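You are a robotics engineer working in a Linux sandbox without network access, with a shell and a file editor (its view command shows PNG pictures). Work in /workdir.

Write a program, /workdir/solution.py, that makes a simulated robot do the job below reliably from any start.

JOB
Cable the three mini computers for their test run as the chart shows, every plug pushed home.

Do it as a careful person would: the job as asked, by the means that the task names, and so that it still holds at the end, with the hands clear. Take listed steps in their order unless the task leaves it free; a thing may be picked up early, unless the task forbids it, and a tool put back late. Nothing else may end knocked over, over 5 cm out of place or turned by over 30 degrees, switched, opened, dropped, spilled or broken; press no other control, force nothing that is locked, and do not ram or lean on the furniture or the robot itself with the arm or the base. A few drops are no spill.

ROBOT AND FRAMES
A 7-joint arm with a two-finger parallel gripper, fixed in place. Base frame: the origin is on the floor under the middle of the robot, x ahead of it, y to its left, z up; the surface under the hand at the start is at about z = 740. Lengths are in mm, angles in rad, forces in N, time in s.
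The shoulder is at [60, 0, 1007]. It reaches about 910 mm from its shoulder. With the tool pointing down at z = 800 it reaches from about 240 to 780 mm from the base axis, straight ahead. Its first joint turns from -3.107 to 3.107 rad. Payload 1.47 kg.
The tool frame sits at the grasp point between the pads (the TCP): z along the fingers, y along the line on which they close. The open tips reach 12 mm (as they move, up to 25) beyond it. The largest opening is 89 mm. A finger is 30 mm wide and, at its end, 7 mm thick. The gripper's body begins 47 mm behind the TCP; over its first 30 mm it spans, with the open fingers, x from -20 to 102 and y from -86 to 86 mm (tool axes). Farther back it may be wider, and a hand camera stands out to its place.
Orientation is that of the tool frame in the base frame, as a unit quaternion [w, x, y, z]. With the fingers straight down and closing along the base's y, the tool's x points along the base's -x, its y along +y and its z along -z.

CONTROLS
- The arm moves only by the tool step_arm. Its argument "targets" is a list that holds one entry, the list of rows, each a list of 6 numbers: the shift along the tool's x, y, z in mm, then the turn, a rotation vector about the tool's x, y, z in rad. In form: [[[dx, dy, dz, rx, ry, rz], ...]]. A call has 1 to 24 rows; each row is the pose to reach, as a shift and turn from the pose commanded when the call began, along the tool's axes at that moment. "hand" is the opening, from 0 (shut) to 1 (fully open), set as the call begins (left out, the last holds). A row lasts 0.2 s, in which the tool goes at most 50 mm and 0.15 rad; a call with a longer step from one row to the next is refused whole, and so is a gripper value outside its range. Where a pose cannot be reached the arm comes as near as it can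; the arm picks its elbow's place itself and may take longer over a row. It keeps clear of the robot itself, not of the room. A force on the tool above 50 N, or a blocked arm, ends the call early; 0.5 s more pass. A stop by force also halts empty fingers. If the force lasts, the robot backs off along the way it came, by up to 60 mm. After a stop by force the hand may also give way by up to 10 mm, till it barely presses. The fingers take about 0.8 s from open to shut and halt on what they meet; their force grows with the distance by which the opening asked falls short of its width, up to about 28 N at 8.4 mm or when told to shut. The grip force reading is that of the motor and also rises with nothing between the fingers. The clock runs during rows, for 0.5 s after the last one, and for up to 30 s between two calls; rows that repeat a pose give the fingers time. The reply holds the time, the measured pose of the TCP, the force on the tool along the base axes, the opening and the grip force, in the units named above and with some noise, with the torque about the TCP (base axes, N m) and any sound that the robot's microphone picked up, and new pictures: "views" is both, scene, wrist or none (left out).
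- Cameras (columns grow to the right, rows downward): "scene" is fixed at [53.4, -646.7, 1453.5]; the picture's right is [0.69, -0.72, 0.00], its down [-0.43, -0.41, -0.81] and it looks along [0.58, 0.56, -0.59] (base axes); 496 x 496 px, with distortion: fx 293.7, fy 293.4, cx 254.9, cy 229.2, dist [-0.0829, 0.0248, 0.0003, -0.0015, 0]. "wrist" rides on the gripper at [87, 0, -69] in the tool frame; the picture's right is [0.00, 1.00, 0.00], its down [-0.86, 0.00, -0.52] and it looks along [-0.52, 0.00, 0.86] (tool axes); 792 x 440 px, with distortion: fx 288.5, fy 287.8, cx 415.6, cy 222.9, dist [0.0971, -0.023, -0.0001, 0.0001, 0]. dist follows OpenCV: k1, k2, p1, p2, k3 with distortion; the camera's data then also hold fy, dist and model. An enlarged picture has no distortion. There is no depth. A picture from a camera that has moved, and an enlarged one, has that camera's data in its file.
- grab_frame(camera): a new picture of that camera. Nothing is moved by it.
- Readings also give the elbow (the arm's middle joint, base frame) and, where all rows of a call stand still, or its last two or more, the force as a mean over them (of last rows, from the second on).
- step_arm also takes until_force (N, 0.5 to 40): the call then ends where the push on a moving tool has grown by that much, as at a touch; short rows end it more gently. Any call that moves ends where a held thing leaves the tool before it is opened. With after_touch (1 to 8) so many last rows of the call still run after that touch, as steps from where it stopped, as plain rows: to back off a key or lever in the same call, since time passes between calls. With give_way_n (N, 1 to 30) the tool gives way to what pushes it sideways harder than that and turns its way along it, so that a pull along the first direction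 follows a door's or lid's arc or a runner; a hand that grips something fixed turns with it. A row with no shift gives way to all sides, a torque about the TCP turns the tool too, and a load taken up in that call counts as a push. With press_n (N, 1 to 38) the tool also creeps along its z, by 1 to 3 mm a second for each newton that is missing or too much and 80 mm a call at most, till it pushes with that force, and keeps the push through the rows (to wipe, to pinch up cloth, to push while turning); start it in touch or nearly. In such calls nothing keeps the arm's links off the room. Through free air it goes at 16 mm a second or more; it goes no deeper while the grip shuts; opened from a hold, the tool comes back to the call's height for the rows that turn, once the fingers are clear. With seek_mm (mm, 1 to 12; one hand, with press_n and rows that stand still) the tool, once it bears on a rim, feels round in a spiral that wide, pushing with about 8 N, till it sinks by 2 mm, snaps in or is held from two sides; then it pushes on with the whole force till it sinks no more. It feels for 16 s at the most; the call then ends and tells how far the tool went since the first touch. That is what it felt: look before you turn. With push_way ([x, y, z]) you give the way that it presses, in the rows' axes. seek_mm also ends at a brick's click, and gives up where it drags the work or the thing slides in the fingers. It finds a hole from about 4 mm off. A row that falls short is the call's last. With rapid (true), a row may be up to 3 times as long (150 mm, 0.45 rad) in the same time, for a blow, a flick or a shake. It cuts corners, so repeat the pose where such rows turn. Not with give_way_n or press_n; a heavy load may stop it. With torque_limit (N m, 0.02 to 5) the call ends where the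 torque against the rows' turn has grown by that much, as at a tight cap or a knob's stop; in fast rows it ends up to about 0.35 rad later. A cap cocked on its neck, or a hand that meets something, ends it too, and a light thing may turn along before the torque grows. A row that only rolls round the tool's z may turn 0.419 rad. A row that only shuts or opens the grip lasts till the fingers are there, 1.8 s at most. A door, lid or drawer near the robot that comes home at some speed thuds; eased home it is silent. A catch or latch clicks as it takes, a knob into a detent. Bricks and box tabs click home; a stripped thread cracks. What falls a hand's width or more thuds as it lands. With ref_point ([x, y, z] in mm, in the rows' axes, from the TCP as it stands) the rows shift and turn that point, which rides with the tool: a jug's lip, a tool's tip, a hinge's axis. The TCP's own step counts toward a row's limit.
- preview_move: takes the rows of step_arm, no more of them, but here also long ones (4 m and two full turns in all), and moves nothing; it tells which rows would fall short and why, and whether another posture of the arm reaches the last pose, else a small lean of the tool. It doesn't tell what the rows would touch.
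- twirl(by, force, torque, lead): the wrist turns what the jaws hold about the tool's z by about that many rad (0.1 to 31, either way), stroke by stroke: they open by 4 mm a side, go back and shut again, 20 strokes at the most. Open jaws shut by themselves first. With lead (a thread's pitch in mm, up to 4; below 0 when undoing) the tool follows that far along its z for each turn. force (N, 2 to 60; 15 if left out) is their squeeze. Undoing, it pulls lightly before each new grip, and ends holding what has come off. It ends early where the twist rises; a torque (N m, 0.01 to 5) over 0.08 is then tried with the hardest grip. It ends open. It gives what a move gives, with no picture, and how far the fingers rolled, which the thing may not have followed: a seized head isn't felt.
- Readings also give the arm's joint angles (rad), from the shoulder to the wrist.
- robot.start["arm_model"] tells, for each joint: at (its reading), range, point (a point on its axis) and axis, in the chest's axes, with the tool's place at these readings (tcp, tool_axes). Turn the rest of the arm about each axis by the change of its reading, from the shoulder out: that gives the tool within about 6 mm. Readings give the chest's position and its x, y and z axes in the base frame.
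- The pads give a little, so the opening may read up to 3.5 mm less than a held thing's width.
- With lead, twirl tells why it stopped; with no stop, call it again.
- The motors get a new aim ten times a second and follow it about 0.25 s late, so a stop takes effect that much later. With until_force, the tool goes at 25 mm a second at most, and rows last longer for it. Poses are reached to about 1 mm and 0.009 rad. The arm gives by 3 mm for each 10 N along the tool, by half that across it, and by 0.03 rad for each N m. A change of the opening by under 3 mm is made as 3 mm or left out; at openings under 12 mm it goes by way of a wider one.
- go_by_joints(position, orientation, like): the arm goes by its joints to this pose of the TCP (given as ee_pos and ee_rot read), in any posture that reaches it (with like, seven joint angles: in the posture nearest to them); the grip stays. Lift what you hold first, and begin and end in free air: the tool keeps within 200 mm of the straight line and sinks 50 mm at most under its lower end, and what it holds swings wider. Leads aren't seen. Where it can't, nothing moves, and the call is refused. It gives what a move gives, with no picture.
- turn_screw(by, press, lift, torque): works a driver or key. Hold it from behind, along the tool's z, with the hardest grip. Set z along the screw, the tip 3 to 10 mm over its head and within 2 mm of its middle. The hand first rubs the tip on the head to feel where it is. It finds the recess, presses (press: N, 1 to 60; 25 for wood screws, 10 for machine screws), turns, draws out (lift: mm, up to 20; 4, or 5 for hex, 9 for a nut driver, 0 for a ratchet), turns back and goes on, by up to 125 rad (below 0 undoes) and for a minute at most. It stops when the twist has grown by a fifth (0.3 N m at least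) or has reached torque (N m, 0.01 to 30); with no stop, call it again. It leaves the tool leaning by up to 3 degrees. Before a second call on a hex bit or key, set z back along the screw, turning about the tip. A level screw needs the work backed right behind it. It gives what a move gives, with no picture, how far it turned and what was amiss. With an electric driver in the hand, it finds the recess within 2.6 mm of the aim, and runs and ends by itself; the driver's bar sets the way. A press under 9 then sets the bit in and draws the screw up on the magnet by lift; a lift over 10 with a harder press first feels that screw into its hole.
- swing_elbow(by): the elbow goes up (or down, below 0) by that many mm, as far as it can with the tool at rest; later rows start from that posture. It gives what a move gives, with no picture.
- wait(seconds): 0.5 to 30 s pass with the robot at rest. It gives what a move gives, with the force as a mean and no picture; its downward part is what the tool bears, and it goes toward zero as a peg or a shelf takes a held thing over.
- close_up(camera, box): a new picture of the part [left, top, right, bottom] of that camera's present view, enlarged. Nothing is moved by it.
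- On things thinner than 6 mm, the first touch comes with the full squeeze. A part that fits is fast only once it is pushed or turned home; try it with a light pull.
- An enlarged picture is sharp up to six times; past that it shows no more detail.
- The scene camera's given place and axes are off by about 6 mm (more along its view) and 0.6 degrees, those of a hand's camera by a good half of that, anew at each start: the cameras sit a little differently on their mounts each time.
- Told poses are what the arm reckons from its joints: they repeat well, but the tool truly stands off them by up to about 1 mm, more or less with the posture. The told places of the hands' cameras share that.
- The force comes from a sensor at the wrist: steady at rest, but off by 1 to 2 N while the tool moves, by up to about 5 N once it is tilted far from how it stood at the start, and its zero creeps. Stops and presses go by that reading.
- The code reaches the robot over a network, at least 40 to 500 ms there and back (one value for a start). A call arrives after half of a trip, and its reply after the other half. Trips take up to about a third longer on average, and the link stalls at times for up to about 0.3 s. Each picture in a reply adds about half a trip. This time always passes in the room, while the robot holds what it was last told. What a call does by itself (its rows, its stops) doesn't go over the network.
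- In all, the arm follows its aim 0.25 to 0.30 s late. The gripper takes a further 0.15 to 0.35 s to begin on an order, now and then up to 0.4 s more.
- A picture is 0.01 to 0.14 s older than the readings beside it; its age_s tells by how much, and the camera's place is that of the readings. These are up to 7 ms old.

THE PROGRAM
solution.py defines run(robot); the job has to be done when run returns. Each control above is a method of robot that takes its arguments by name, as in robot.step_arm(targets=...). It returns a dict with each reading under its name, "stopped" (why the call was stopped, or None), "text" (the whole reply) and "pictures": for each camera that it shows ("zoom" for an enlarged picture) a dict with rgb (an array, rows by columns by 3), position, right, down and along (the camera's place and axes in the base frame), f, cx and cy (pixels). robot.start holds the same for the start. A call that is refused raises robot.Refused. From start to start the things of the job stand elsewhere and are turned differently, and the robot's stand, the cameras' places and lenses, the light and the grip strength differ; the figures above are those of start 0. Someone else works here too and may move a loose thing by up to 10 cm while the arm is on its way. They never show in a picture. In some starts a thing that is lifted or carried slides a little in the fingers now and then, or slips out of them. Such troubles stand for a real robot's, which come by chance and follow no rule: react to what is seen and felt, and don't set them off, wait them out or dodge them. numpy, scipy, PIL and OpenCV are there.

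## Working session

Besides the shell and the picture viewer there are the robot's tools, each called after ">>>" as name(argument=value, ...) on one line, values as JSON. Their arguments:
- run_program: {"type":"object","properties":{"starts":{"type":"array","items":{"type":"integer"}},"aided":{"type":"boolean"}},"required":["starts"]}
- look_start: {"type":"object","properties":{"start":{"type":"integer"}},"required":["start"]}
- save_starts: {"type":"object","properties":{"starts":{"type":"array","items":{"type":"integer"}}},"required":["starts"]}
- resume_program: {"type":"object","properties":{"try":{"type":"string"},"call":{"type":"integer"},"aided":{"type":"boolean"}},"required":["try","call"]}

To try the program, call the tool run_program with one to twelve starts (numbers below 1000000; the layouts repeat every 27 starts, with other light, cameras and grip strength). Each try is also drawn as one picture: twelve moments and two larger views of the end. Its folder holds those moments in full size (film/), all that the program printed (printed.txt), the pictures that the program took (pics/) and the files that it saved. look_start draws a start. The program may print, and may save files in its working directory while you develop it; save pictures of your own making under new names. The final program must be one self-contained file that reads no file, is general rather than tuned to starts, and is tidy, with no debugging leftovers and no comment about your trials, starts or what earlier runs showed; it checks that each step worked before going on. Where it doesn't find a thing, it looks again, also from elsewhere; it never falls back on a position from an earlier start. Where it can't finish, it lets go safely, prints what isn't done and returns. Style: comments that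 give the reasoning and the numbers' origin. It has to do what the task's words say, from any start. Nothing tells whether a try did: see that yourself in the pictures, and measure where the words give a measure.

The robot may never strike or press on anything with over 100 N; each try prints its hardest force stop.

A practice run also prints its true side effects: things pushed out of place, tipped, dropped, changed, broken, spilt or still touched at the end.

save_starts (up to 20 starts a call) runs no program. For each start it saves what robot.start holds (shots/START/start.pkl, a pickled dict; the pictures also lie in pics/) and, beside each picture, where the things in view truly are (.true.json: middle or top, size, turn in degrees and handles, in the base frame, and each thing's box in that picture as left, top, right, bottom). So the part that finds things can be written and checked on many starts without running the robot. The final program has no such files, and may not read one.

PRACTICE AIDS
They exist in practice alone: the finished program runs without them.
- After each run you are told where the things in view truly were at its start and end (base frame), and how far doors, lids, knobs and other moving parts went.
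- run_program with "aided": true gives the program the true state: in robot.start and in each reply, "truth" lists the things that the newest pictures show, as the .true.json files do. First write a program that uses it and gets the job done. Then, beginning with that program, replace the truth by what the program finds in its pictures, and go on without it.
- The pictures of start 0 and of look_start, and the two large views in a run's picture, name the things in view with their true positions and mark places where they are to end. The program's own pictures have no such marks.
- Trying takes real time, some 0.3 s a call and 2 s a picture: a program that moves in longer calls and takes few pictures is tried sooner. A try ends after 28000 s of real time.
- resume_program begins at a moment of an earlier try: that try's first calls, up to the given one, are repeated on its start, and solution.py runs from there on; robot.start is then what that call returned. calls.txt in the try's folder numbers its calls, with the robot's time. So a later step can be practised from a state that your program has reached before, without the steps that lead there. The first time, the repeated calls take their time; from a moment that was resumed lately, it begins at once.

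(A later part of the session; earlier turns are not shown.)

```bash
cd /workdir/my; ls -la . src; cat src/a_head.py; cat src/b_view.py
```

```text
.:
total 21792
drwxr-xr-x 3 agent agent    4096 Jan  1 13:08 .
drwxr-xr-x 7 agent agent    4096 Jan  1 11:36 ..
-rw-r--r-- 1 agent agent  308102 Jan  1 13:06 a.png
-rw-r--r-- 1 agent agent 2869590 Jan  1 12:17 b.png
-rw-r--r-- 1 agent agent    1442 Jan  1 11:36 base.py
-rw-r--r-- 1 agent agent    5125 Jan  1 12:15 cal1.py
-rw-r--r-- 1 agent agent    2522 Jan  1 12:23 cal7.pkl
-rw-r--r-- 1 agent agent    1624 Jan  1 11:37 cam.py
-rw-r--r-- 1 agent agent    1435 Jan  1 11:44 kin.py
-rw-r--r-- 1 agent agent    1442 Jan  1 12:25 lab1.py
-rw-r--r-- 1 agent agent    2119 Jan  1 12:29 lab2.py
-rw-r--r-- 1 agent agent     801 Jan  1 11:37 mont.py
-rw-r--r-- 1 agent agent    2849 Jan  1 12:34 off.py
-rw-r--r-- 1 agent agent     161 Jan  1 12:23 prep7.py
-rw-r--r-- 1 agent agent     516 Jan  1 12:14 rect7.py
-rw-r--r-- 1 agent agent 2944035 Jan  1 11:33 scene_m0.png
-rw-r--r-- 1 agent agent 2842937 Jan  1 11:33 scene_m1.png
-rw-r--r-- 1 agent agent     300 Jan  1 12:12 show7.py
drwxr-xr-x 2 agent agent    4096 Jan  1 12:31 src
-rw-r--r-- 1 agent agent    1032 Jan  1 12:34 t.py
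-rw-r--r-- 1 agent agent    1984 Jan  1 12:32 t2.py
-rw-r--r-- 1 agent agent     729 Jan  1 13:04 t3.py
-rw-r--r-- 1 agent agent     858 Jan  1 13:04 t4.py
-rw-r--r-- 1 agent agent     961 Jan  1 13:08 t5.py
-rw-r--r-- 1 agent agent 2681361 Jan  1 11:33 wrist_m0.png
-rw-r--r-- 1 agent agent 2966535 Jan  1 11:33 wrist_m1.png
-rw-r--r-- 1 agent agent 3766187 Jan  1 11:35 wrist_m2.png
-rw-r--r-- 1 agent agent 3829246 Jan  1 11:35 wrist_m3.png

src:
total 48
drwxr-xr-x 2 agent agent  4096 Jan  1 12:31 .
drwxr-xr-x 3 agent agent  4096 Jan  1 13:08 ..
-rw-r--r-- 1 agent agent  5960 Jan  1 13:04 a_head.py
-rw-r--r-- 1 agent agent  6351 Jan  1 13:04 b_view.py
-rw-r--r-- 1 agent agent  6956 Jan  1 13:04 c_rail.py
-rw-r--r-- 1 agent agent 13438 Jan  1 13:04 d_scene.py
"""Cable three mini computers as their test chart shows.

All lengths are in mm and all places in the robot's base frame.  The sockets
face the robot along -x; "left" is +y.
"""
import itertools
from collections import namedtuple

import cv2
import numpy as np
from scipy import ndimage
from scipy.optimize import least_squares, linear_sum_assignment
from scipy.spatial.transform import Rotation

# ---------------------------------------------------------------- the equipment

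# Catalogue sizes: body width and height, nose length, half size of the socket's mouth.
Kind = namedtuple("Kind", "width height nose mouth")
NET = Kind(15.0, 13.0, 12.0, (6.5, 4.6))
VIDEO = Kind(21.0, 12.0, 8.0, (7.7, 2.9))
POWER = Kind(12.0, 12.0, 8.0, (3.4, 3.4))
BODY = 28.0          # length of every plug's body
BOOT = 12.0          # the tapered sleeve behind the body
CORD_RADIUS = 2.25

# Pixel classes.  A lead is known by its colour.
UNKNOWN, BENCH, YELLOW, RED, GREEN, BLUE, BLACK = range(7)
COLOURS = (YELLOW, RED, GREEN, BLUE, BLACK)
KIND = {YELLOW: VIDEO, RED: NET, GREEN: NET, BLUE: NET, BLACK: POWER}
CORD_LENGTH = {YELLOW: 430.0, RED: 390.0, GREEN: 390.0, BLUE: 390.0, BLACK: 390.0}   # boot to boot

# The boxes on the rail: their middles, measured along the rail from the green
# computer, and their sockets from left to right.
COMPUTER = (("NET", NET), ("VIDEO", VIDEO), ("12V", POWER))
BOXES = {
    "MONITOR": (367.3, (("VIDEO", VIDEO),)),
    "NETWORK": (254.3, (("1", NET), ("2", NET), ("3", NET))),
    "RED": (127.1, COMPUTER),
    "GREEN": (0.0, COMPUTER),
    "BLUE": (-127.1, COMPUTER),
    "HUB": (-258.1, (("A", POWER), ("B", POWER), ("C", POWER))),
}
PITCH = 36.0         # from socket to socket within a box
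SOCKET_HEIGHT = 47.0  # above the bench
BOX_BOTTOM, BOX_TOP = -22.0, 27.0   # from the sockets' height

Socket = namedtuple("Socket", "box along kind")
SOCKETS = {f"{box} {label}": Socket(box, middle + PITCH * ((len(row) - 1) / 2 - i), kind)
           for box, (middle, row) in BOXES.items() for i, (label, kind) in enumerate(row)}

# The chart on the wall, each line with its left socket first.
Link = namedtuple("Link", "colour left right")
CHART = (
    Link(YELLOW, "MONITOR VIDEO", "GREEN VIDEO"),
    Link(RED, "NETWORK 1", "RED NET"),
    Link(GREEN, "NETWORK 2", "GREEN NET"),
    Link(BLUE, "NETWORK 3", "BLUE NET"),
    Link(BLACK, "RED 12V", "HUB A"),
    Link(BLACK, "GREEN 12V", "HUB B"),
    Link(BLACK, "BLUE 12V", "HUB C"),
)


# ---------------------------------------------------------------- geometry

def unit(v):
    return v / (np.linalg.norm(v, axis=-1, keepdims=True) + 1e-12)


def wrap(angle):
    return (angle + np.pi) % (2 * np.pi) - np.pi


def heading(yaw):
    return np.stack([np.cos(yaw), np.sin(yaw), np.zeros_like(yaw)], -1)


def frame(yaw, pitch=0.0, roll=0.0):
    """Axes (columns) of a thing that points along yaw with its nose up by pitch."""
    return Rotation.from_euler("ZYX", [yaw, -pitch, roll]).as_matrix()


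def tool_frame(yaw=0.0, tilt=0.0, roll=0.0):
    """Fingers down and tilted forward, with the camera behind them."""
    return frame(yaw, tilt, roll) @ np.diag([-1.0, 1.0, -1.0])


def turn(rotation_vector):
    return Rotation.from_rotvec(rotation_vector).as_matrix()


def told_pose(reply):
    w, x, y, z = reply["ee_rot"]
    return np.array(reply["ee_pos"], float), Rotation.from_quat([x, y, z, w]).as_matrix()


def lattice(*axes):
    return np.stack(np.meshgrid(*axes, indexing="ij"), -1)


class ArmModel:
    """The arm's geometry, and the small errors of its joints' zeros and of its camera's mount."""

    def __init__(self, start):
        model = start["arm_model"]
        chest, origin = np.array(start["chest axes"]).T, np.array(start["chest position"])
        self.zero = np.array(model["at"])
        self.limits = np.array(model["range"]).T
        self.points = np.array(model["point"]) @ chest.T + origin
        self.axes = unit(np.array(model["axis"]) @ chest.T)
        self.tcp, self.tool = chest @ model["tcp"] + origin, chest @ np.array(model["tool_axes"]).T
        self.errors = np.zeros(13)   # seven joints; the camera's shift and turn in the tool's axes

    def forward(self, joints):
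        """The tool's place and axes, and its shift and turn per radian of each joint."""
        axes, shift, points, spins = np.eye(3), np.zeros(3), [], []
        for point, axis, step in zip(self.points, self.axes, turn(self.axes * (joints - self.zero)[:, None])):
            points.append(axes @ point + shift)
            spins.append(axes @ axis)
            shift, axes = shift + axes @ (point - step @ point), axes @ step
        tcp = axes @ self.tcp + shift
        return tcp, axes @ self.tool, np.c_[np.cross(spins, tcp - np.array(points)), spins].T

    def inverse(self, tcp, tool, joints):
        """Joint angles near the given ones that reach the pose, or None."""
        low, high = self.limits[0] + 0.08, self.limits[1] - 0.08
        scale = np.array([1, 1, 1, 200, 200, 200])     # a radian counts as 200 mm
        joints = np.array(joints, float)
        for _ in range(60):
            place, axes, jacobian = self.forward(joints)
            miss = np.r_[tcp - place, Rotation.from_matrix(tool @ axes.T).as_rotvec()] * scale
            if np.linalg.norm(miss) < 0.3:
                return joints
            jacobian = jacobian * scale[:, None]
            for _ in range(3):
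                step = jacobian.T @ np.linalg.solve(jacobian @ jacobian.T + 25 * np.eye(6), miss)
                stuck = ((joints <= low) & (step < 0)) | ((joints >= high) & (step > 0))
                if not stuck.any():
                    break
                jacobian[:, stuck] = 0
            joints = np.clip(joints + step * min(1, 0.3 / (abs(step).max() + 1e-9)), low, high)
        return None

    def true_pose(self, told, jacobian):
        error = jacobian @ self.errors[:7]
        return told[0] + error[:3], turn(error[3:]) @ told[1]


# ---------------------------------------------------------------- pictures

# What the wide-open fingers hide, as (y, z) in the tool's plane x = 0, with a margin.
FINGER_OUTLINE = ((51, 34), (68, 34), (70, -12), (110, -50), (0, -50), (0, -26), (35, -26), (35, 3))


class View:
    """One picture of the wrist camera, freed of distortion."""

    def __init__(self, reply, model, camera="wrist"):
        picture = reply["pictures"][camera]
        self.told = tcp, tool = told_pose(reply)
        self.jacobian = model.forward(np.array(reply["joint angles"]))[2]
        self.seat = (np.array(picture["position"], float) - tcp) @ tool
        self.aim = Rotation.from_matrix([picture[k] for k in ("right", "down", "along")]).as_matrix() @ tool
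        # The told centre counts from a pixel's corner, OpenCV from its middle.
        self.K = np.array([[picture["f"], 0, picture["cx"] - 0.5],
                           [0, picture.get("fy", picture["f"]), picture["cy"] - 0.5], [0, 0, 1]])
        rgb = np.ascontiguousarray(picture["rgb"])
        self.size = rgb.shape[1::-1]
        u, v = cv2.initUndistortRectifyMap(self.K, np.array(picture.get("dist", [0.0] * 5), float),
                                           None, self.K, self.size, cv2.CV_32FC1)
        self.rgb = cv2.remap(rgb, u, v, cv2.INTER_CUBIC, borderMode=cv2.BORDER_REPLICATE)
        self.inside = (u > 1) & (u < self.size[0] - 2) & (v > 1) & (v < self.size[1] - 2)
        self.labels = None
        self.correct(model)

    def correct(self, model):
        self.tcp, self.tool = model.true_pose(self.told, self.jacobian)
        self.position = self.tcp + self.tool @ (self.seat + model.errors[7:10])
        self.matrix = self.K @ self.aim @ (self.tool @ turn(model.errors[10:])).T

    def project(self, points):
        h = (points - self.position) @ self.matrix.T
        return h[..., :2] / np.maximum(h[..., 2:], 1e-3)

    def rays(self, pixels):
        pixels = np.asarray(pixels, float)
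        return np.concatenate([pixels, np.ones_like(pixels[..., :1])], -1) @ np.linalg.inv(self.matrix).T

    def at_height(self, pixels, z):
        rays = self.rays(pixels)
        return self.position + rays * (z - self.position[2]) / np.minimum(rays[..., 2:], -1e-3)

    def sample(self, image, points, interpolation=cv2.INTER_LINEAR):
        """The image's values at a two-dimensional array of points in space."""
        return cv2.remap(image, self.project(points).astype(np.float32), None, interpolation)

    def unhidden(self):
        """Pixels that show the room and not the open fingers."""
        mask = self.inside.astype(np.uint8)
        for side in (1, -1):
            outline = np.array([(0, side * y, z) for y, z in FINGER_OUTLINE]) @ self.tool.T + self.tcp
            cv2.fillPoly(mask, [self.project(outline).round().astype(np.int32)], 0)
        return mask > 0

    def label(self, rail):
        """Class the pixels that look at the bench in front of the rail."""
        pixels = lattice(np.arange(self.size[1]), np.arange(self.size[0]))[..., ::-1]
        ground = self.at_height(pixels, rail.bench)
        # Farther than 450 mm a cord is under three pixels wide.
        usable = self.unhidden() & (np.linalg.norm(ground - self.position, axis=-1) < 450)
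        usable &= ground[..., 0] < rail.face(0) + 70
        for share in (0, 0.1, 0.2, 0.3):
            usable &= ~rail.covers(ground + share * (self.position - ground), 3)
        self.labels = np.zeros(usable.shape, np.uint8)
        on_bench = usable & (ground[..., 0] > rail.face(0) - rail.DEPTH)
        if on_bench.sum() < 1000:
            return self
        self.labels[:] = classify(self.rgb, on_bench) * usable
        return self


def square(size):
    return np.ones((size, size), np.uint8)


def grown(mask, pixels):
    return cv2.dilate(mask.astype(np.uint8), square(2 * pixels + 1)) > 0


def classify(rgb, on_bench):
    """Class each pixel as bench or as a lead's colour, judging by the bench around it."""
    image = cv2.GaussianBlur(rgb.astype(np.float32), (0, 0), 0.5) + 1
    image /= bench_tint(image[on_bench][::3])
    light = cv2.morphologyEx(cv2.GaussianBlur(image.min(-1), (0, 0), 2), cv2.MORPH_CLOSE, square(61))
    image /= cv2.GaussianBlur(light, (0, 0), 6)[..., None]
    r, g, b = cv2.split(image)
    weakest = image.min(-1)      # low on every lead, whatever its colour
    hue, saturation, value = cv2.split(cv2.cvtColor(image, cv2.COLOR_RGB2HSV))
    peak = cv2.dilate(saturation * (saturation * value > 0.15), square(5))
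    coloured = (peak > 0.36) & (saturation > np.maximum(0.6 * peak, 0.27))
    by_hue = np.array([RED, YELLOW, GREEN, BLUE, RED], np.uint8)[np.digitize(hue, (25, 85, 180, 290))]
    # A contact shadow can be as dark as a black lead, but it keeps the bench's tint, against
    # which black plastic is a fifth bluer.  A far cord is paler, but a thin sharp line.
    shade = g - 2.2 * np.clip(cv2.GaussianBlur(b / r, (0, 0), 0.8) - 1, 0, 0.2)
    thin = cv2.morphologyEx(weakest, cv2.MORPH_BLACKHAT, square(7)) > 0.3
    black = ((shade < 0.29) | thin) & (g < 0.7) & ~grown(coloured, 2)
    black = ndimage.binary_opening(black, square(2))
    labels = np.where(coloured, by_hue, np.where(black, BLACK, BENCH)).astype(np.uint8)
    # Blur mixes light, not pixel values: a lead's edge is where half the bench's light is reached.
    linear = np.minimum(weakest, 1.1) ** 2.2
    bright, dark = cv2.dilate(linear, square(5)), cv2.erode(linear, square(5))
    fringe = (linear < (bright + dark) / 2) & (bright > dark + 0.35)
    for _ in range(2):
        wider = cv2.dilate(labels, cv2.getStructuringElement(cv2.MORPH_CROSS, (3, 3)))
        labels = np.where((labels == BENCH) & fringe, wider, labels)
    return labels


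def bench_tint(pixels):
    """The bench's colour, from pixels that mostly show it."""
    usual = np.median(pixels, 0)
    if usual.max() < 248:
        return usual / usual[1]
    # Overexposed: only the soft shadows keep the tint.  They are the most yellow of the pale pixels.
    pale = pixels[(pixels.max(1) < 250) & (pixels.min(1) > 0.72 * pixels.max(1)) & (pixels[:, 1] > 170)]
    if len(pale) < 10:
        return np.ones(3, np.float32)
    yellowness = pale[:, 0] / pale[:, 2]
    shadows = pale[yellowness >= np.percentile(yellowness, 60)]
    return np.median(shadows / shadows[:, 1:2], 0)
```

```bash
cd /workdir/my; cat src/c_rail.py; cat src/d_scene.py
```

```text
# ---------------------------------------------------------------- the rail

FACE_STEP = 0.5      # mm per pixel in straightened pictures of the boxes' faces


def face_grid(half_y, half_z):
    z, y = np.meshgrid(np.arange(-half_z, half_z + 0.01, FACE_STEP),
                       np.arange(-half_y, half_y + 0.01, FACE_STEP), indexing="ij")
    return y, z


def mouth_distance(kind, y, z):
    """Signed distance from the rim of a socket."""
    if kind is POWER:
        return np.hypot(y, z) - kind.mouth[0]
    return np.maximum(abs(y) - kind.mouth[0], abs(z) - kind.mouth[1])


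def match_face(view, centre, distance, span, rim_only):
    """Find sockets (given as distances from their rims) near centre: (likeness, place)."""
    half_z, half_y = (np.array(distance.shape) - 1) * FACE_STEP / 2
    ends = centre + np.outer((-1, 1), (0, half_y - 4, 0))
    rays = ends - view.position
    # Range squared over depth is the blur across the face: beyond 650 over two mm per pixel.
    if (np.sum(rays ** 2, 1) > 650 * rays[:, 0]).any():
        return 0.0, centre
    if not view.sample(view.inside.astype(np.uint8), ends[None]).all():
        return 0.0, centre
    y, z = face_grid(half_y + span, half_z + span)
    image = view.sample(view.rgb, centre + np.stack([0 * y, y, z], -1)).max(-1).astype(np.float32)
    if rim_only:     # on the dark boxes only the bright rim stands out
        model = np.exp(-(distance / 0.8) ** 2 / 2).astype(np.float32)
        image = cv2.GaussianBlur(image, (0, 0), 0.7)
        model, image = (a - cv2.GaussianBlur(a, (0, 0), 3) for a in (model, image))
    else:
        model = cv2.GaussianBlur(np.clip(distance / FACE_STEP + 0.5, 0, 1).astype(np.float32), (0, 0), 1.5)
    score = cv2.matchTemplate(image, model, cv2.TM_CCOEFF_NORMED)
    j, i = np.unravel_index(score.argmax(), score.shape)
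    if not (0 < j < score.shape[0] - 1 and 0 < i < score.shape[1] - 1):
        return 0.0, centre
    shift = [k + 0.5 * (a - c) / (a - 2 * b + c - 1e-9)
             for k, (a, b, c) in ((i, score[j, i - 1:i + 2]), (j, score[j - 1:j + 2, i]))]
    return score[j, i], centre + np.r_[0, np.array(shift) * FACE_STEP - span]


class Rail:
    """Where the row of boxes stands, and the bench under it."""
    ENDS = -353.0, 445.0     # of the rail, from the green computer
    DEPTH = 405.0    # from the sockets to the bench's front edge

    def __init__(self, x, y, bench):
        # Middle of the green computer's sockets, the rail's slopes in x and z, each box's own shift.
        self.state = np.r_[x, y, bench + SOCKET_HEIGHT, np.zeros(2 + len(BOXES))]
        self.bench = bench

    @classmethod
    def find(cls, view, bench):
        """A first guess from the lower edge of the green computer, the largest green patch."""
        hue, saturation, _ = cv2.split(cv2.cvtColor(view.rgb, cv2.COLOR_RGB2HSV))
        green = ((hue > 45) & (hue < 85) & (saturation > 90) & view.unhidden()).astype(np.uint8)
        count, patches, stats, _ = cv2.connectedComponentsWithStats(
            cv2.morphologyEx(green, cv2.MORPH_OPEN, np.ones((7, 7), np.uint8)))
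        for k in 1 + np.argsort(-stats[1:count, cv2.CC_STAT_AREA])[:3]:
            points = view.at_height(np.argwhere(patches == k)[:, ::-1], bench + SOCKET_HEIGHT + BOX_BOTTOM)
            x = np.percentile(points[:, 0], 1)
            edge = points[points[:, 0] < x + 15, 1]
            if 85 < np.ptp(edge) < 150:      # the box is 116 wide
                return cls(x, (edge.min() + edge.max()) / 2, bench)
        return None

    def place(self, box, along):
        x, y, z, slope_x, slope_z = self.state[:5]
        shift = self.state[5 + list(BOXES).index(box)]
        return np.array([x + slope_x * along, y + along + shift, z + slope_z * along])

    def socket(self, name):
        return self.place(*SOCKETS[name][:2])

    def face(self, y):
        return self.state[0] + self.state[3] * (y - self.state[1])

    def covers(self, points, margin):
        """Are these points in the rail or its boxes, or nearer to them than margin?"""
        along = points[..., 1] - self.state[1]
        return ((points[..., 0] > self.face(points[..., 1]) - margin) & (points[..., 2] < self.state[2] + BOX_TOP + margin)
                & (along > self.ENDS[0] - margin) & (along < self.ENDS[1] + margin))

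    def sight_socket(self, view, name, span):
        """Where this view shows the socket on the face, or None."""
        box, _, kind = SOCKETS[name]
        dark = box in ("MONITOR", "NETWORK")
        likeness, place = match_face(view, self.socket(name), mouth_distance(kind, *face_grid(11, 8)), span, dark)
        return place if likeness > (0.45 if dark else 0.7) else None

    def sight_box(self, view, box, span):
        middle, row = BOXES[box]
        y, z = face_grid(50, 9)
        distance = np.min([mouth_distance(kind, y - PITCH * (1 - i), z) for i, (_, kind) in enumerate(row)], 0)
        likeness, place = match_face(view, self.place(box, middle), distance, span, False)
        return place if likeness > 0.55 else None

    def adjust(self, sightings, model):
        """Fit the rail and the arm's errors together to the sightings; the median miss in px."""
        # Joints err by a few mrad, the mount by some 4 mm and 0.4 degrees; the boxes are clamped.
        spread = np.r_[[0.003] * 7, [4] * 3, [0.008] * 3, 30, 30, 10, 0.02, 0.001, [0.5] * len(BOXES)]
        expected = np.r_[np.zeros(13), self.state[:3], np.zeros(len(self.state) - 3)]

        def misses(x):
            model.errors, self.state = x[:13].copy(), x[13:].copy()
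            out = []
            for view, seen in sightings.items():
                view.correct(model)
                out += [view.project(self.place(box, along)) - pixel for box, along, pixel in seen]
            return np.ravel(out)

        best = least_squares(lambda x: np.r_[misses(x) / 0.4, (x - expected) / spread],
                             np.r_[model.errors, self.state], loss="soft_l1", x_scale=spread).x
        return np.median(abs(misses(best)))

    def calibrate(self, views, model):
        """First by whole boxes, then by single sockets.  True if the views came to agree."""
        for span in (16, 4, 2.5):
            sightings = {}
            for view in views:
                view.correct(model)
                if span > 10:
                    seen = [(box, BOXES[box][0], self.sight_box(view, box, span))
                            for box in ("RED", "GREEN", "BLUE", "HUB")]
                else:
                    seen = [(s.box, s.along, self.sight_socket(view, name, span)) for name, s in SOCKETS.items()]
                sightings[view] = [(box, along, view.project(p)) for box, along, p in seen if p is not None]
            if sum(len(seen) > 0 for seen in sightings.values()) < 4:
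                return False
            miss = self.adjust(sightings, model)
        self.bench = self.state[2] - SOCKET_HEIGHT
        return miss < 0.5


# ---------------------------------------------------------------- plugs and cords

EDGE_RADIUS = 1.5    # the rounding of a plug body's edges


class Plug:
    """A plug's pose: the middle of its body, and axes with x toward the nose and z up."""

    def __init__(self, colour, centre, axes):
        self.colour, self.kind = colour, KIND[colour]
        self.centre, self.axes = np.array(centre, float), axes
        self.half = np.array([BODY, self.kind.width, self.kind.height]) / 2
        self.score = 0.0

    @property
    def yaw(self):
        return np.arctan2(self.axes[1, 0], self.axes[0, 0])

    @property
    def pitch(self):
        return np.arcsin(self.axes[2, 0])

    @property
    def roll(self):
        return np.arctan2(self.axes[2, 1], self.axes[2, 2])

    @property
    def tail(self):
        """Where the cord leaves the boot."""
        return self.centre - self.axes[:, 0] * (BODY / 2 + BOOT)

    def outline(self, eye):
        """Points on the plug's outline as seen from eye, and their outward normals."""
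        eye = (eye - self.centre) @ self.axes
        core = self.half - EDGE_RADIUS
        points, normals = [], []
        for along, a, b in ((0, 1, 2), (1, 2, 0), (2, 0, 1)):
            for sign_a, sign_b in itertools.product((1, -1), repeat=2):
                facing_a, facing_b = sign_a * eye[a] - core[a], sign_b * eye[b] - core[b]
                if facing_a * facing_b >= 0:     # on the outline just one of an edge's faces is seen
                    continue
                corner, normal = np.zeros(3), np.zeros(3)
                corner[[a, b]] = sign_a * core[a], sign_b * core[b]
                normal[[a, b]] = unit(np.array([sign_a * abs(facing_b), sign_b * abs(facing_a)]))
                for s in np.linspace(-0.85, 0.85, int(core[along] / 1.3)) * core[along]:
                    points.append(corner + s * np.eye(3)[along] + EDGE_RADIUS * normal)
                    normals.append(normal)
        # The boot tapers from a radius of 4.25 to 2.75.
        boot = np.array([(-BODY / 2 - s, 0, 0) for s in np.linspace(0.2, 1, 5) * BOOT])
        radius = np.linspace(3.95, 2.75, 5)[:, None]
        side = unit(np.cross((1, 0, 0), eye))
        points, normals = np.array(points), np.array(normals)
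        # Leave out what the boot covers of the body's outline, and the body of the boot's.
        by_boot = (points[:, 0] < -core[0] + 0.1) & (abs(points @ side) < 5.5) & (normals[:, 0] < -0.3)
        points, normals = points[~by_boot], normals[~by_boot]
        for sign in (1, -1):
            flank = boot + sign * radius * side
            reach = (-BODY / 2 - flank[:, :1]) / (eye - flank)[:, :1]
            behind_body = (abs(flank + reach * (eye - flank))[:, 1:] < self.half[1:] + 1).all(1)
            points = np.r_[points, flank[~behind_body]]
            normals = np.r_[normals, np.tile(sign * side, ((~behind_body).sum(), 1))]
        return points @ self.axes.T + self.centre, normals @ self.axes.T

    def edges(self, views, span):
        """Along each outline normal: what the pixels are, in steps of 0.4 mm."""
        steps = np.arange(-span, span + 0.01, 0.4)
        found = []
        for view in views:
            points, normals = self.outline(view.position)
            labels = view.sample(view.labels, points[:, None] + steps[:, None] * normals[:, None], cv2.INTER_NEAREST)
            found.append((points, normals, labels))
        return (*(np.concatenate(part) for part in zip(*found)), steps)

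    def fit(self, views, bench):
        """Move the plug till its outline lies on the pictures' edges from its colour to the bench."""
        views = sorted((v for v in views if v.sample(v.labels, self.centre[None, None], cv2.INTER_NEAREST)),
                       key=lambda v: np.linalg.norm(v.position - self.centre))[:6]
        if len(views) < 2:
            return self
        for span in (6.0, 6.0, 4.8, 4.0, 3.2, 2.8, 2.8):
            points, normals, labels, steps = self.edges(views, span)
            own, bare = labels == self.colour, labels == BENCH
            edge = own[:, :-3] & own[:, 1:-2] & bare[:, 2:-1] & bare[:, 3:]
            offsets = np.where(edge, steps[1:-2] + 0.2, np.inf)
            offset = offsets[np.arange(len(points)), abs(offsets).argmin(1)]
            seen = np.isfinite(offset)
            if seen.sum() < 15:
                return self
            offset = offset[seen]
            rows = np.c_[normals, np.cross(points - self.centre, normals)][seen]
            weight = 1 / np.sqrt(1 + (offset / (0.15 * span)) ** 2)
            # Mild priors: it lies level, and not in the bench.
            lowest = self.centre[2] - abs(self.axes[2]) @ (self.half - EDGE_RADIUS) - EDGE_RADIUS - bench
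            level = heading(self.yaw)
            prior = np.array([np.r_[0, 0, 0, 8 * level], np.r_[0, 0, 0, 8 * np.cross(level, (0, 0, 1))],
                              np.r_[0, 0, 3 * (lowest < 0), 0, 0, 0]])
            wanted = -8 * wrap(4 * self.roll) / 4, -8 * self.pitch, -3 * min(lowest, 0)
            damping = np.diag([0.5] * 3 + [5.0] * 3)
            step = np.linalg.lstsq(np.r_[rows * weight[:, None], prior, damping],
                                   np.r_[offset * weight, wanted, np.zeros(6)], rcond=None)[0]
            self.centre = self.centre + step[:3]
            self.axes = turn(step[3:]) @ self.axes
        self.score = self.likeness(views)
        return self

    def likeness(self, views):
        """1 where the outline has the plug's colour inside it and the bench outside, all round."""
        _, _, labels, _ = self.edges(views, 1.6)
        inner, outer = labels[:, 0], labels[:, -1]
        agree = np.sum((inner == self.colour) & (outer == BENCH))
        touching = np.sum((inner == self.colour) & (outer > BENCH) & (outer != self.colour))
        hidden = np.sum((inner > BENCH) & (inner != self.colour))
        known = np.sum((inner != UNKNOWN) & (outer != UNKNOWN))
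        return (agree + 0.8 * touching + 0.4 * hidden - 1.5 * np.sum(inner == BENCH)) / (known + 5)


class Scene:
    """The space over the bench, carved by several views into cells of each lead's colour."""
    CELL = np.array([1.5, 1.5, 3.0])
    LEVELS = 21      # up to just above the sockets

    def __init__(self, views, rail, near, far):
        self.views, self.rail = views, rail
        self.origin = np.array([*near, rail.bench + CORD_RADIUS])
        nx, ny = np.ceil((np.array(far) - near) / self.CELL[:2]).astype(int)
        warps = [[view.matrix @ np.c_[(0, self.CELL[1], 0), (self.CELL[0], 0, 0),
                                      self.origin + (0, 0, level * self.CELL[2]) - view.position]
                  for level in range(self.LEVELS)] for view in views]

        def spread(image, levels):
            """Each cell gets the value of the pixel that looks through it."""
            flags = cv2.INTER_NEAREST | cv2.WARP_INVERSE_MAP
            return np.array([cv2.warpPerspective(image, warp, (ny, nx), flags=flags) for warp in levels])

        votes = np.zeros((BLACK + 1, self.LEVELS, nx, ny), np.uint8)
        for view, levels in zip(views, warps):
            cells = spread(view.labels, levels)
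            for label in range(BENCH, BLACK + 1):
                votes[label] += cells == label
        most, bare, seen = votes[YELLOW:].max(0), votes[BENCH], votes.sum(0, dtype=np.uint8)
        support = most * ((most >= 2) & (most >= 5 * bare) & (2 * most >= seen))
        # Two views can meet in a ghost.  A cell is kept if, for some view, nothing
        # along its line of sight is borne out by more views.
        solid = np.zeros(support.shape, bool)
        for view, levels in zip(views, warps):
            best = np.max([cv2.warpPerspective(plane, warp, view.size, flags=cv2.INTER_NEAREST)
                           for plane, warp in zip(support, levels)], 0)
            best = spread(cv2.dilate(best, square(3)) * (view.labels > BENCH), levels)
            solid |= (best > 0) & (support >= np.minimum(best, 4))
        cells = np.where(solid, YELLOW + votes[YELLOW:].argmax(0), np.where(seen > 1, BENCH, UNKNOWN))
        self.cells = np.ascontiguousarray(cells.astype(np.uint8).transpose(1, 2, 0))
        self.well_seen = seen[2] >= 2
        self.tolls = {}

    def at(self, points, cells=None):
        cells = self.cells if cells is None else cells
        index = np.rint((points - self.origin) / self.CELL).astype(int)
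        index[..., 2] = np.maximum(index[..., 2], 0)
        inside = ((index >= 0) & (index < cells.shape)).all(-1)
        index[~inside] = 0
        return cells[index[..., 0], index[..., 1], index[..., 2]] * inside

    def find_plugs(self, colour):
        """Plugs are where the colour is too thick for a cord; each such place is tried all ways round."""
        kind = KIND[colour]
        thick = ndimage.uniform_filter((self.cells == colour).astype(np.float32), (7, 7, 3))
        body = lattice(np.linspace(-12, 12, 7), np.array([-1, 0, 1]) * (kind.width / 2 - 1.5), (-3, 3)).reshape(-1, 3)
        boot = lattice(np.linspace(-16, -28, 7), (-1, 1), (0,)).reshape(-1, 3)
        around = np.r_[lattice(np.linspace(-12, 12, 5), np.array([-1, 1]) * (kind.width / 2 + 3), (0,)).reshape(-1, 3),
                       lattice((-20, -24), (-6.5, 6.5), (0,)).reshape(-1, 3),
                       lattice((19, 23), (-4.5, 4.5), (0,)).reshape(-1, 3)]
        shape = np.r_[body, boot, around]
        weights = np.r_[[1 / len(body)] * len(body), [0.4 / len(boot)] * len(boot), [-0.5 / len(around)] * len(around)]
        frames = np.array([frame(yaw) for yaw in np.arange(0, 2 * np.pi, np.pi / 12)])
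        shifts = lattice(np.arange(-9, 9.1, 3), (-2, 0, 2), (-3, 0, 3)).reshape(-1, 3)
        turned = np.einsum("fij,spj->fspi", frames, shifts[:, None] + shape)
        plugs = []
        for _ in range(12):
            cell = np.array(np.unravel_index(thick.argmax(), thick.shape))
            if thick.max() < 0.6:
                break
            i, j, k = np.maximum(cell - (7, 7, 5), 0)
            thick[i:cell[0] + 8, j:cell[1] + 8, k:cell[2] + 6] = 0
            spot = self.origin + cell * self.CELL
            if any(p.score > 0.7 and np.linalg.norm(spot - p.centre) < 16 for p in plugs):
                continue
            fits = (self.at(spot + turned) == colour) @ weights
            ways = fits.max(1)
            for f in np.argsort(-ways * (ways >= ndimage.maximum_filter1d(ways, 5, mode="wrap")))[:2]:
                if ways[f] > 0.6:
                    centre = spot + frames[f] @ shifts[fits[f].argmax()]
                    plugs.append(Plug(colour, centre, frames[f]).fit(self.views, self.rail.bench))
        kept = []
        for plug in sorted(plugs, key=lambda p: -p.score):
            if plug.score > 0.3 and all(np.linalg.norm(plug.centre - p.centre) > 13 for p in kept):
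                kept.append(plug)
        return kept

    def trace(self, start, ends):
        """Follow the cord from the plug start.  For each of ends: (cost, path) of the best way to it.

        A beam search over place and heading.  Leaving the colour and bending cost; the cord's known
        length tells its own far end from a neighbour's where cords cross or run side by side.
        """
        if start.colour not in self.tolls:
            own = ndimage.uniform_filter((self.cells == start.colour).astype(np.float32), (3, 3, 1))
            covered = ndimage.maximum_filter((self.cells != BENCH) & (self.cells != start.colour), (3, 3, 3))
            self.tolls[start.colour] = (1 - np.minimum(1.5 * own, 1)) * np.where(covered, 0.25, 1).astype(np.float32) - 0.25
        tolls, length, stride = self.tolls[start.colour], CORD_LENGTH[start.colour], 5.0
        bend, climb = lattice(np.linspace(-0.48, 0.48, 9), (-3.0, 0.0, 3.0)).reshape(-1, 2).T
        place, yaw, cost = start.tail[None], np.array([start.yaw + np.pi]), np.zeros(1)
        history, best = [], [(np.inf, None)] * len(ends)
        for step in range(1, int((length + 30) / stride)):
            parent = np.repeat(np.arange(len(yaw)), len(bend))
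            yaw = (yaw[:, None] + bend).ravel()
            rise = np.tile(climb, len(place))
            place = place[parent] + heading(yaw) * np.sqrt(stride ** 2 - 0.5 * rise ** 2)[:, None]
            place[:, 2] = np.maximum(place[:, 2] + rise, self.origin[2])
            cost = (cost[:, None] + 2 * bend ** 2 + 0.03 * abs(climb)).ravel() + self.at(place, tolls) + 0.25
            order = np.argsort(cost)[:4000]
            state = np.rint(np.c_[place[order] / (3, 3, 4), yaw[order] / 0.24]).astype(np.int64)
            keep = order[np.sort(np.unique(state @ (10 ** 9, 10 ** 6, 10 ** 3, 1), return_index=True)[1])[:500]]
            place, yaw, cost = place[keep], yaw[keep], cost[keep]
            history.append((place, parent[keep]))
            for k, end in enumerate(ends):
                offset = (end.tail - place) @ end.axes
                total = (cost + np.sum((offset / (5, 3, 5)) ** 2, 1) + (wrap(yaw - end.yaw) / 0.4) ** 2
                         + ((step * stride + offset[:, 0] - length) / 7) ** 2)
                if total.min() < best[k][0]:
                    path, i = [], total.argmin()
                    for places, parents in history[::-1]:
                        path.append(places[i])
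                        i = parents[i]
                    best[k] = total.min(), np.array([start.tail] + path[::-1])
        return best
```

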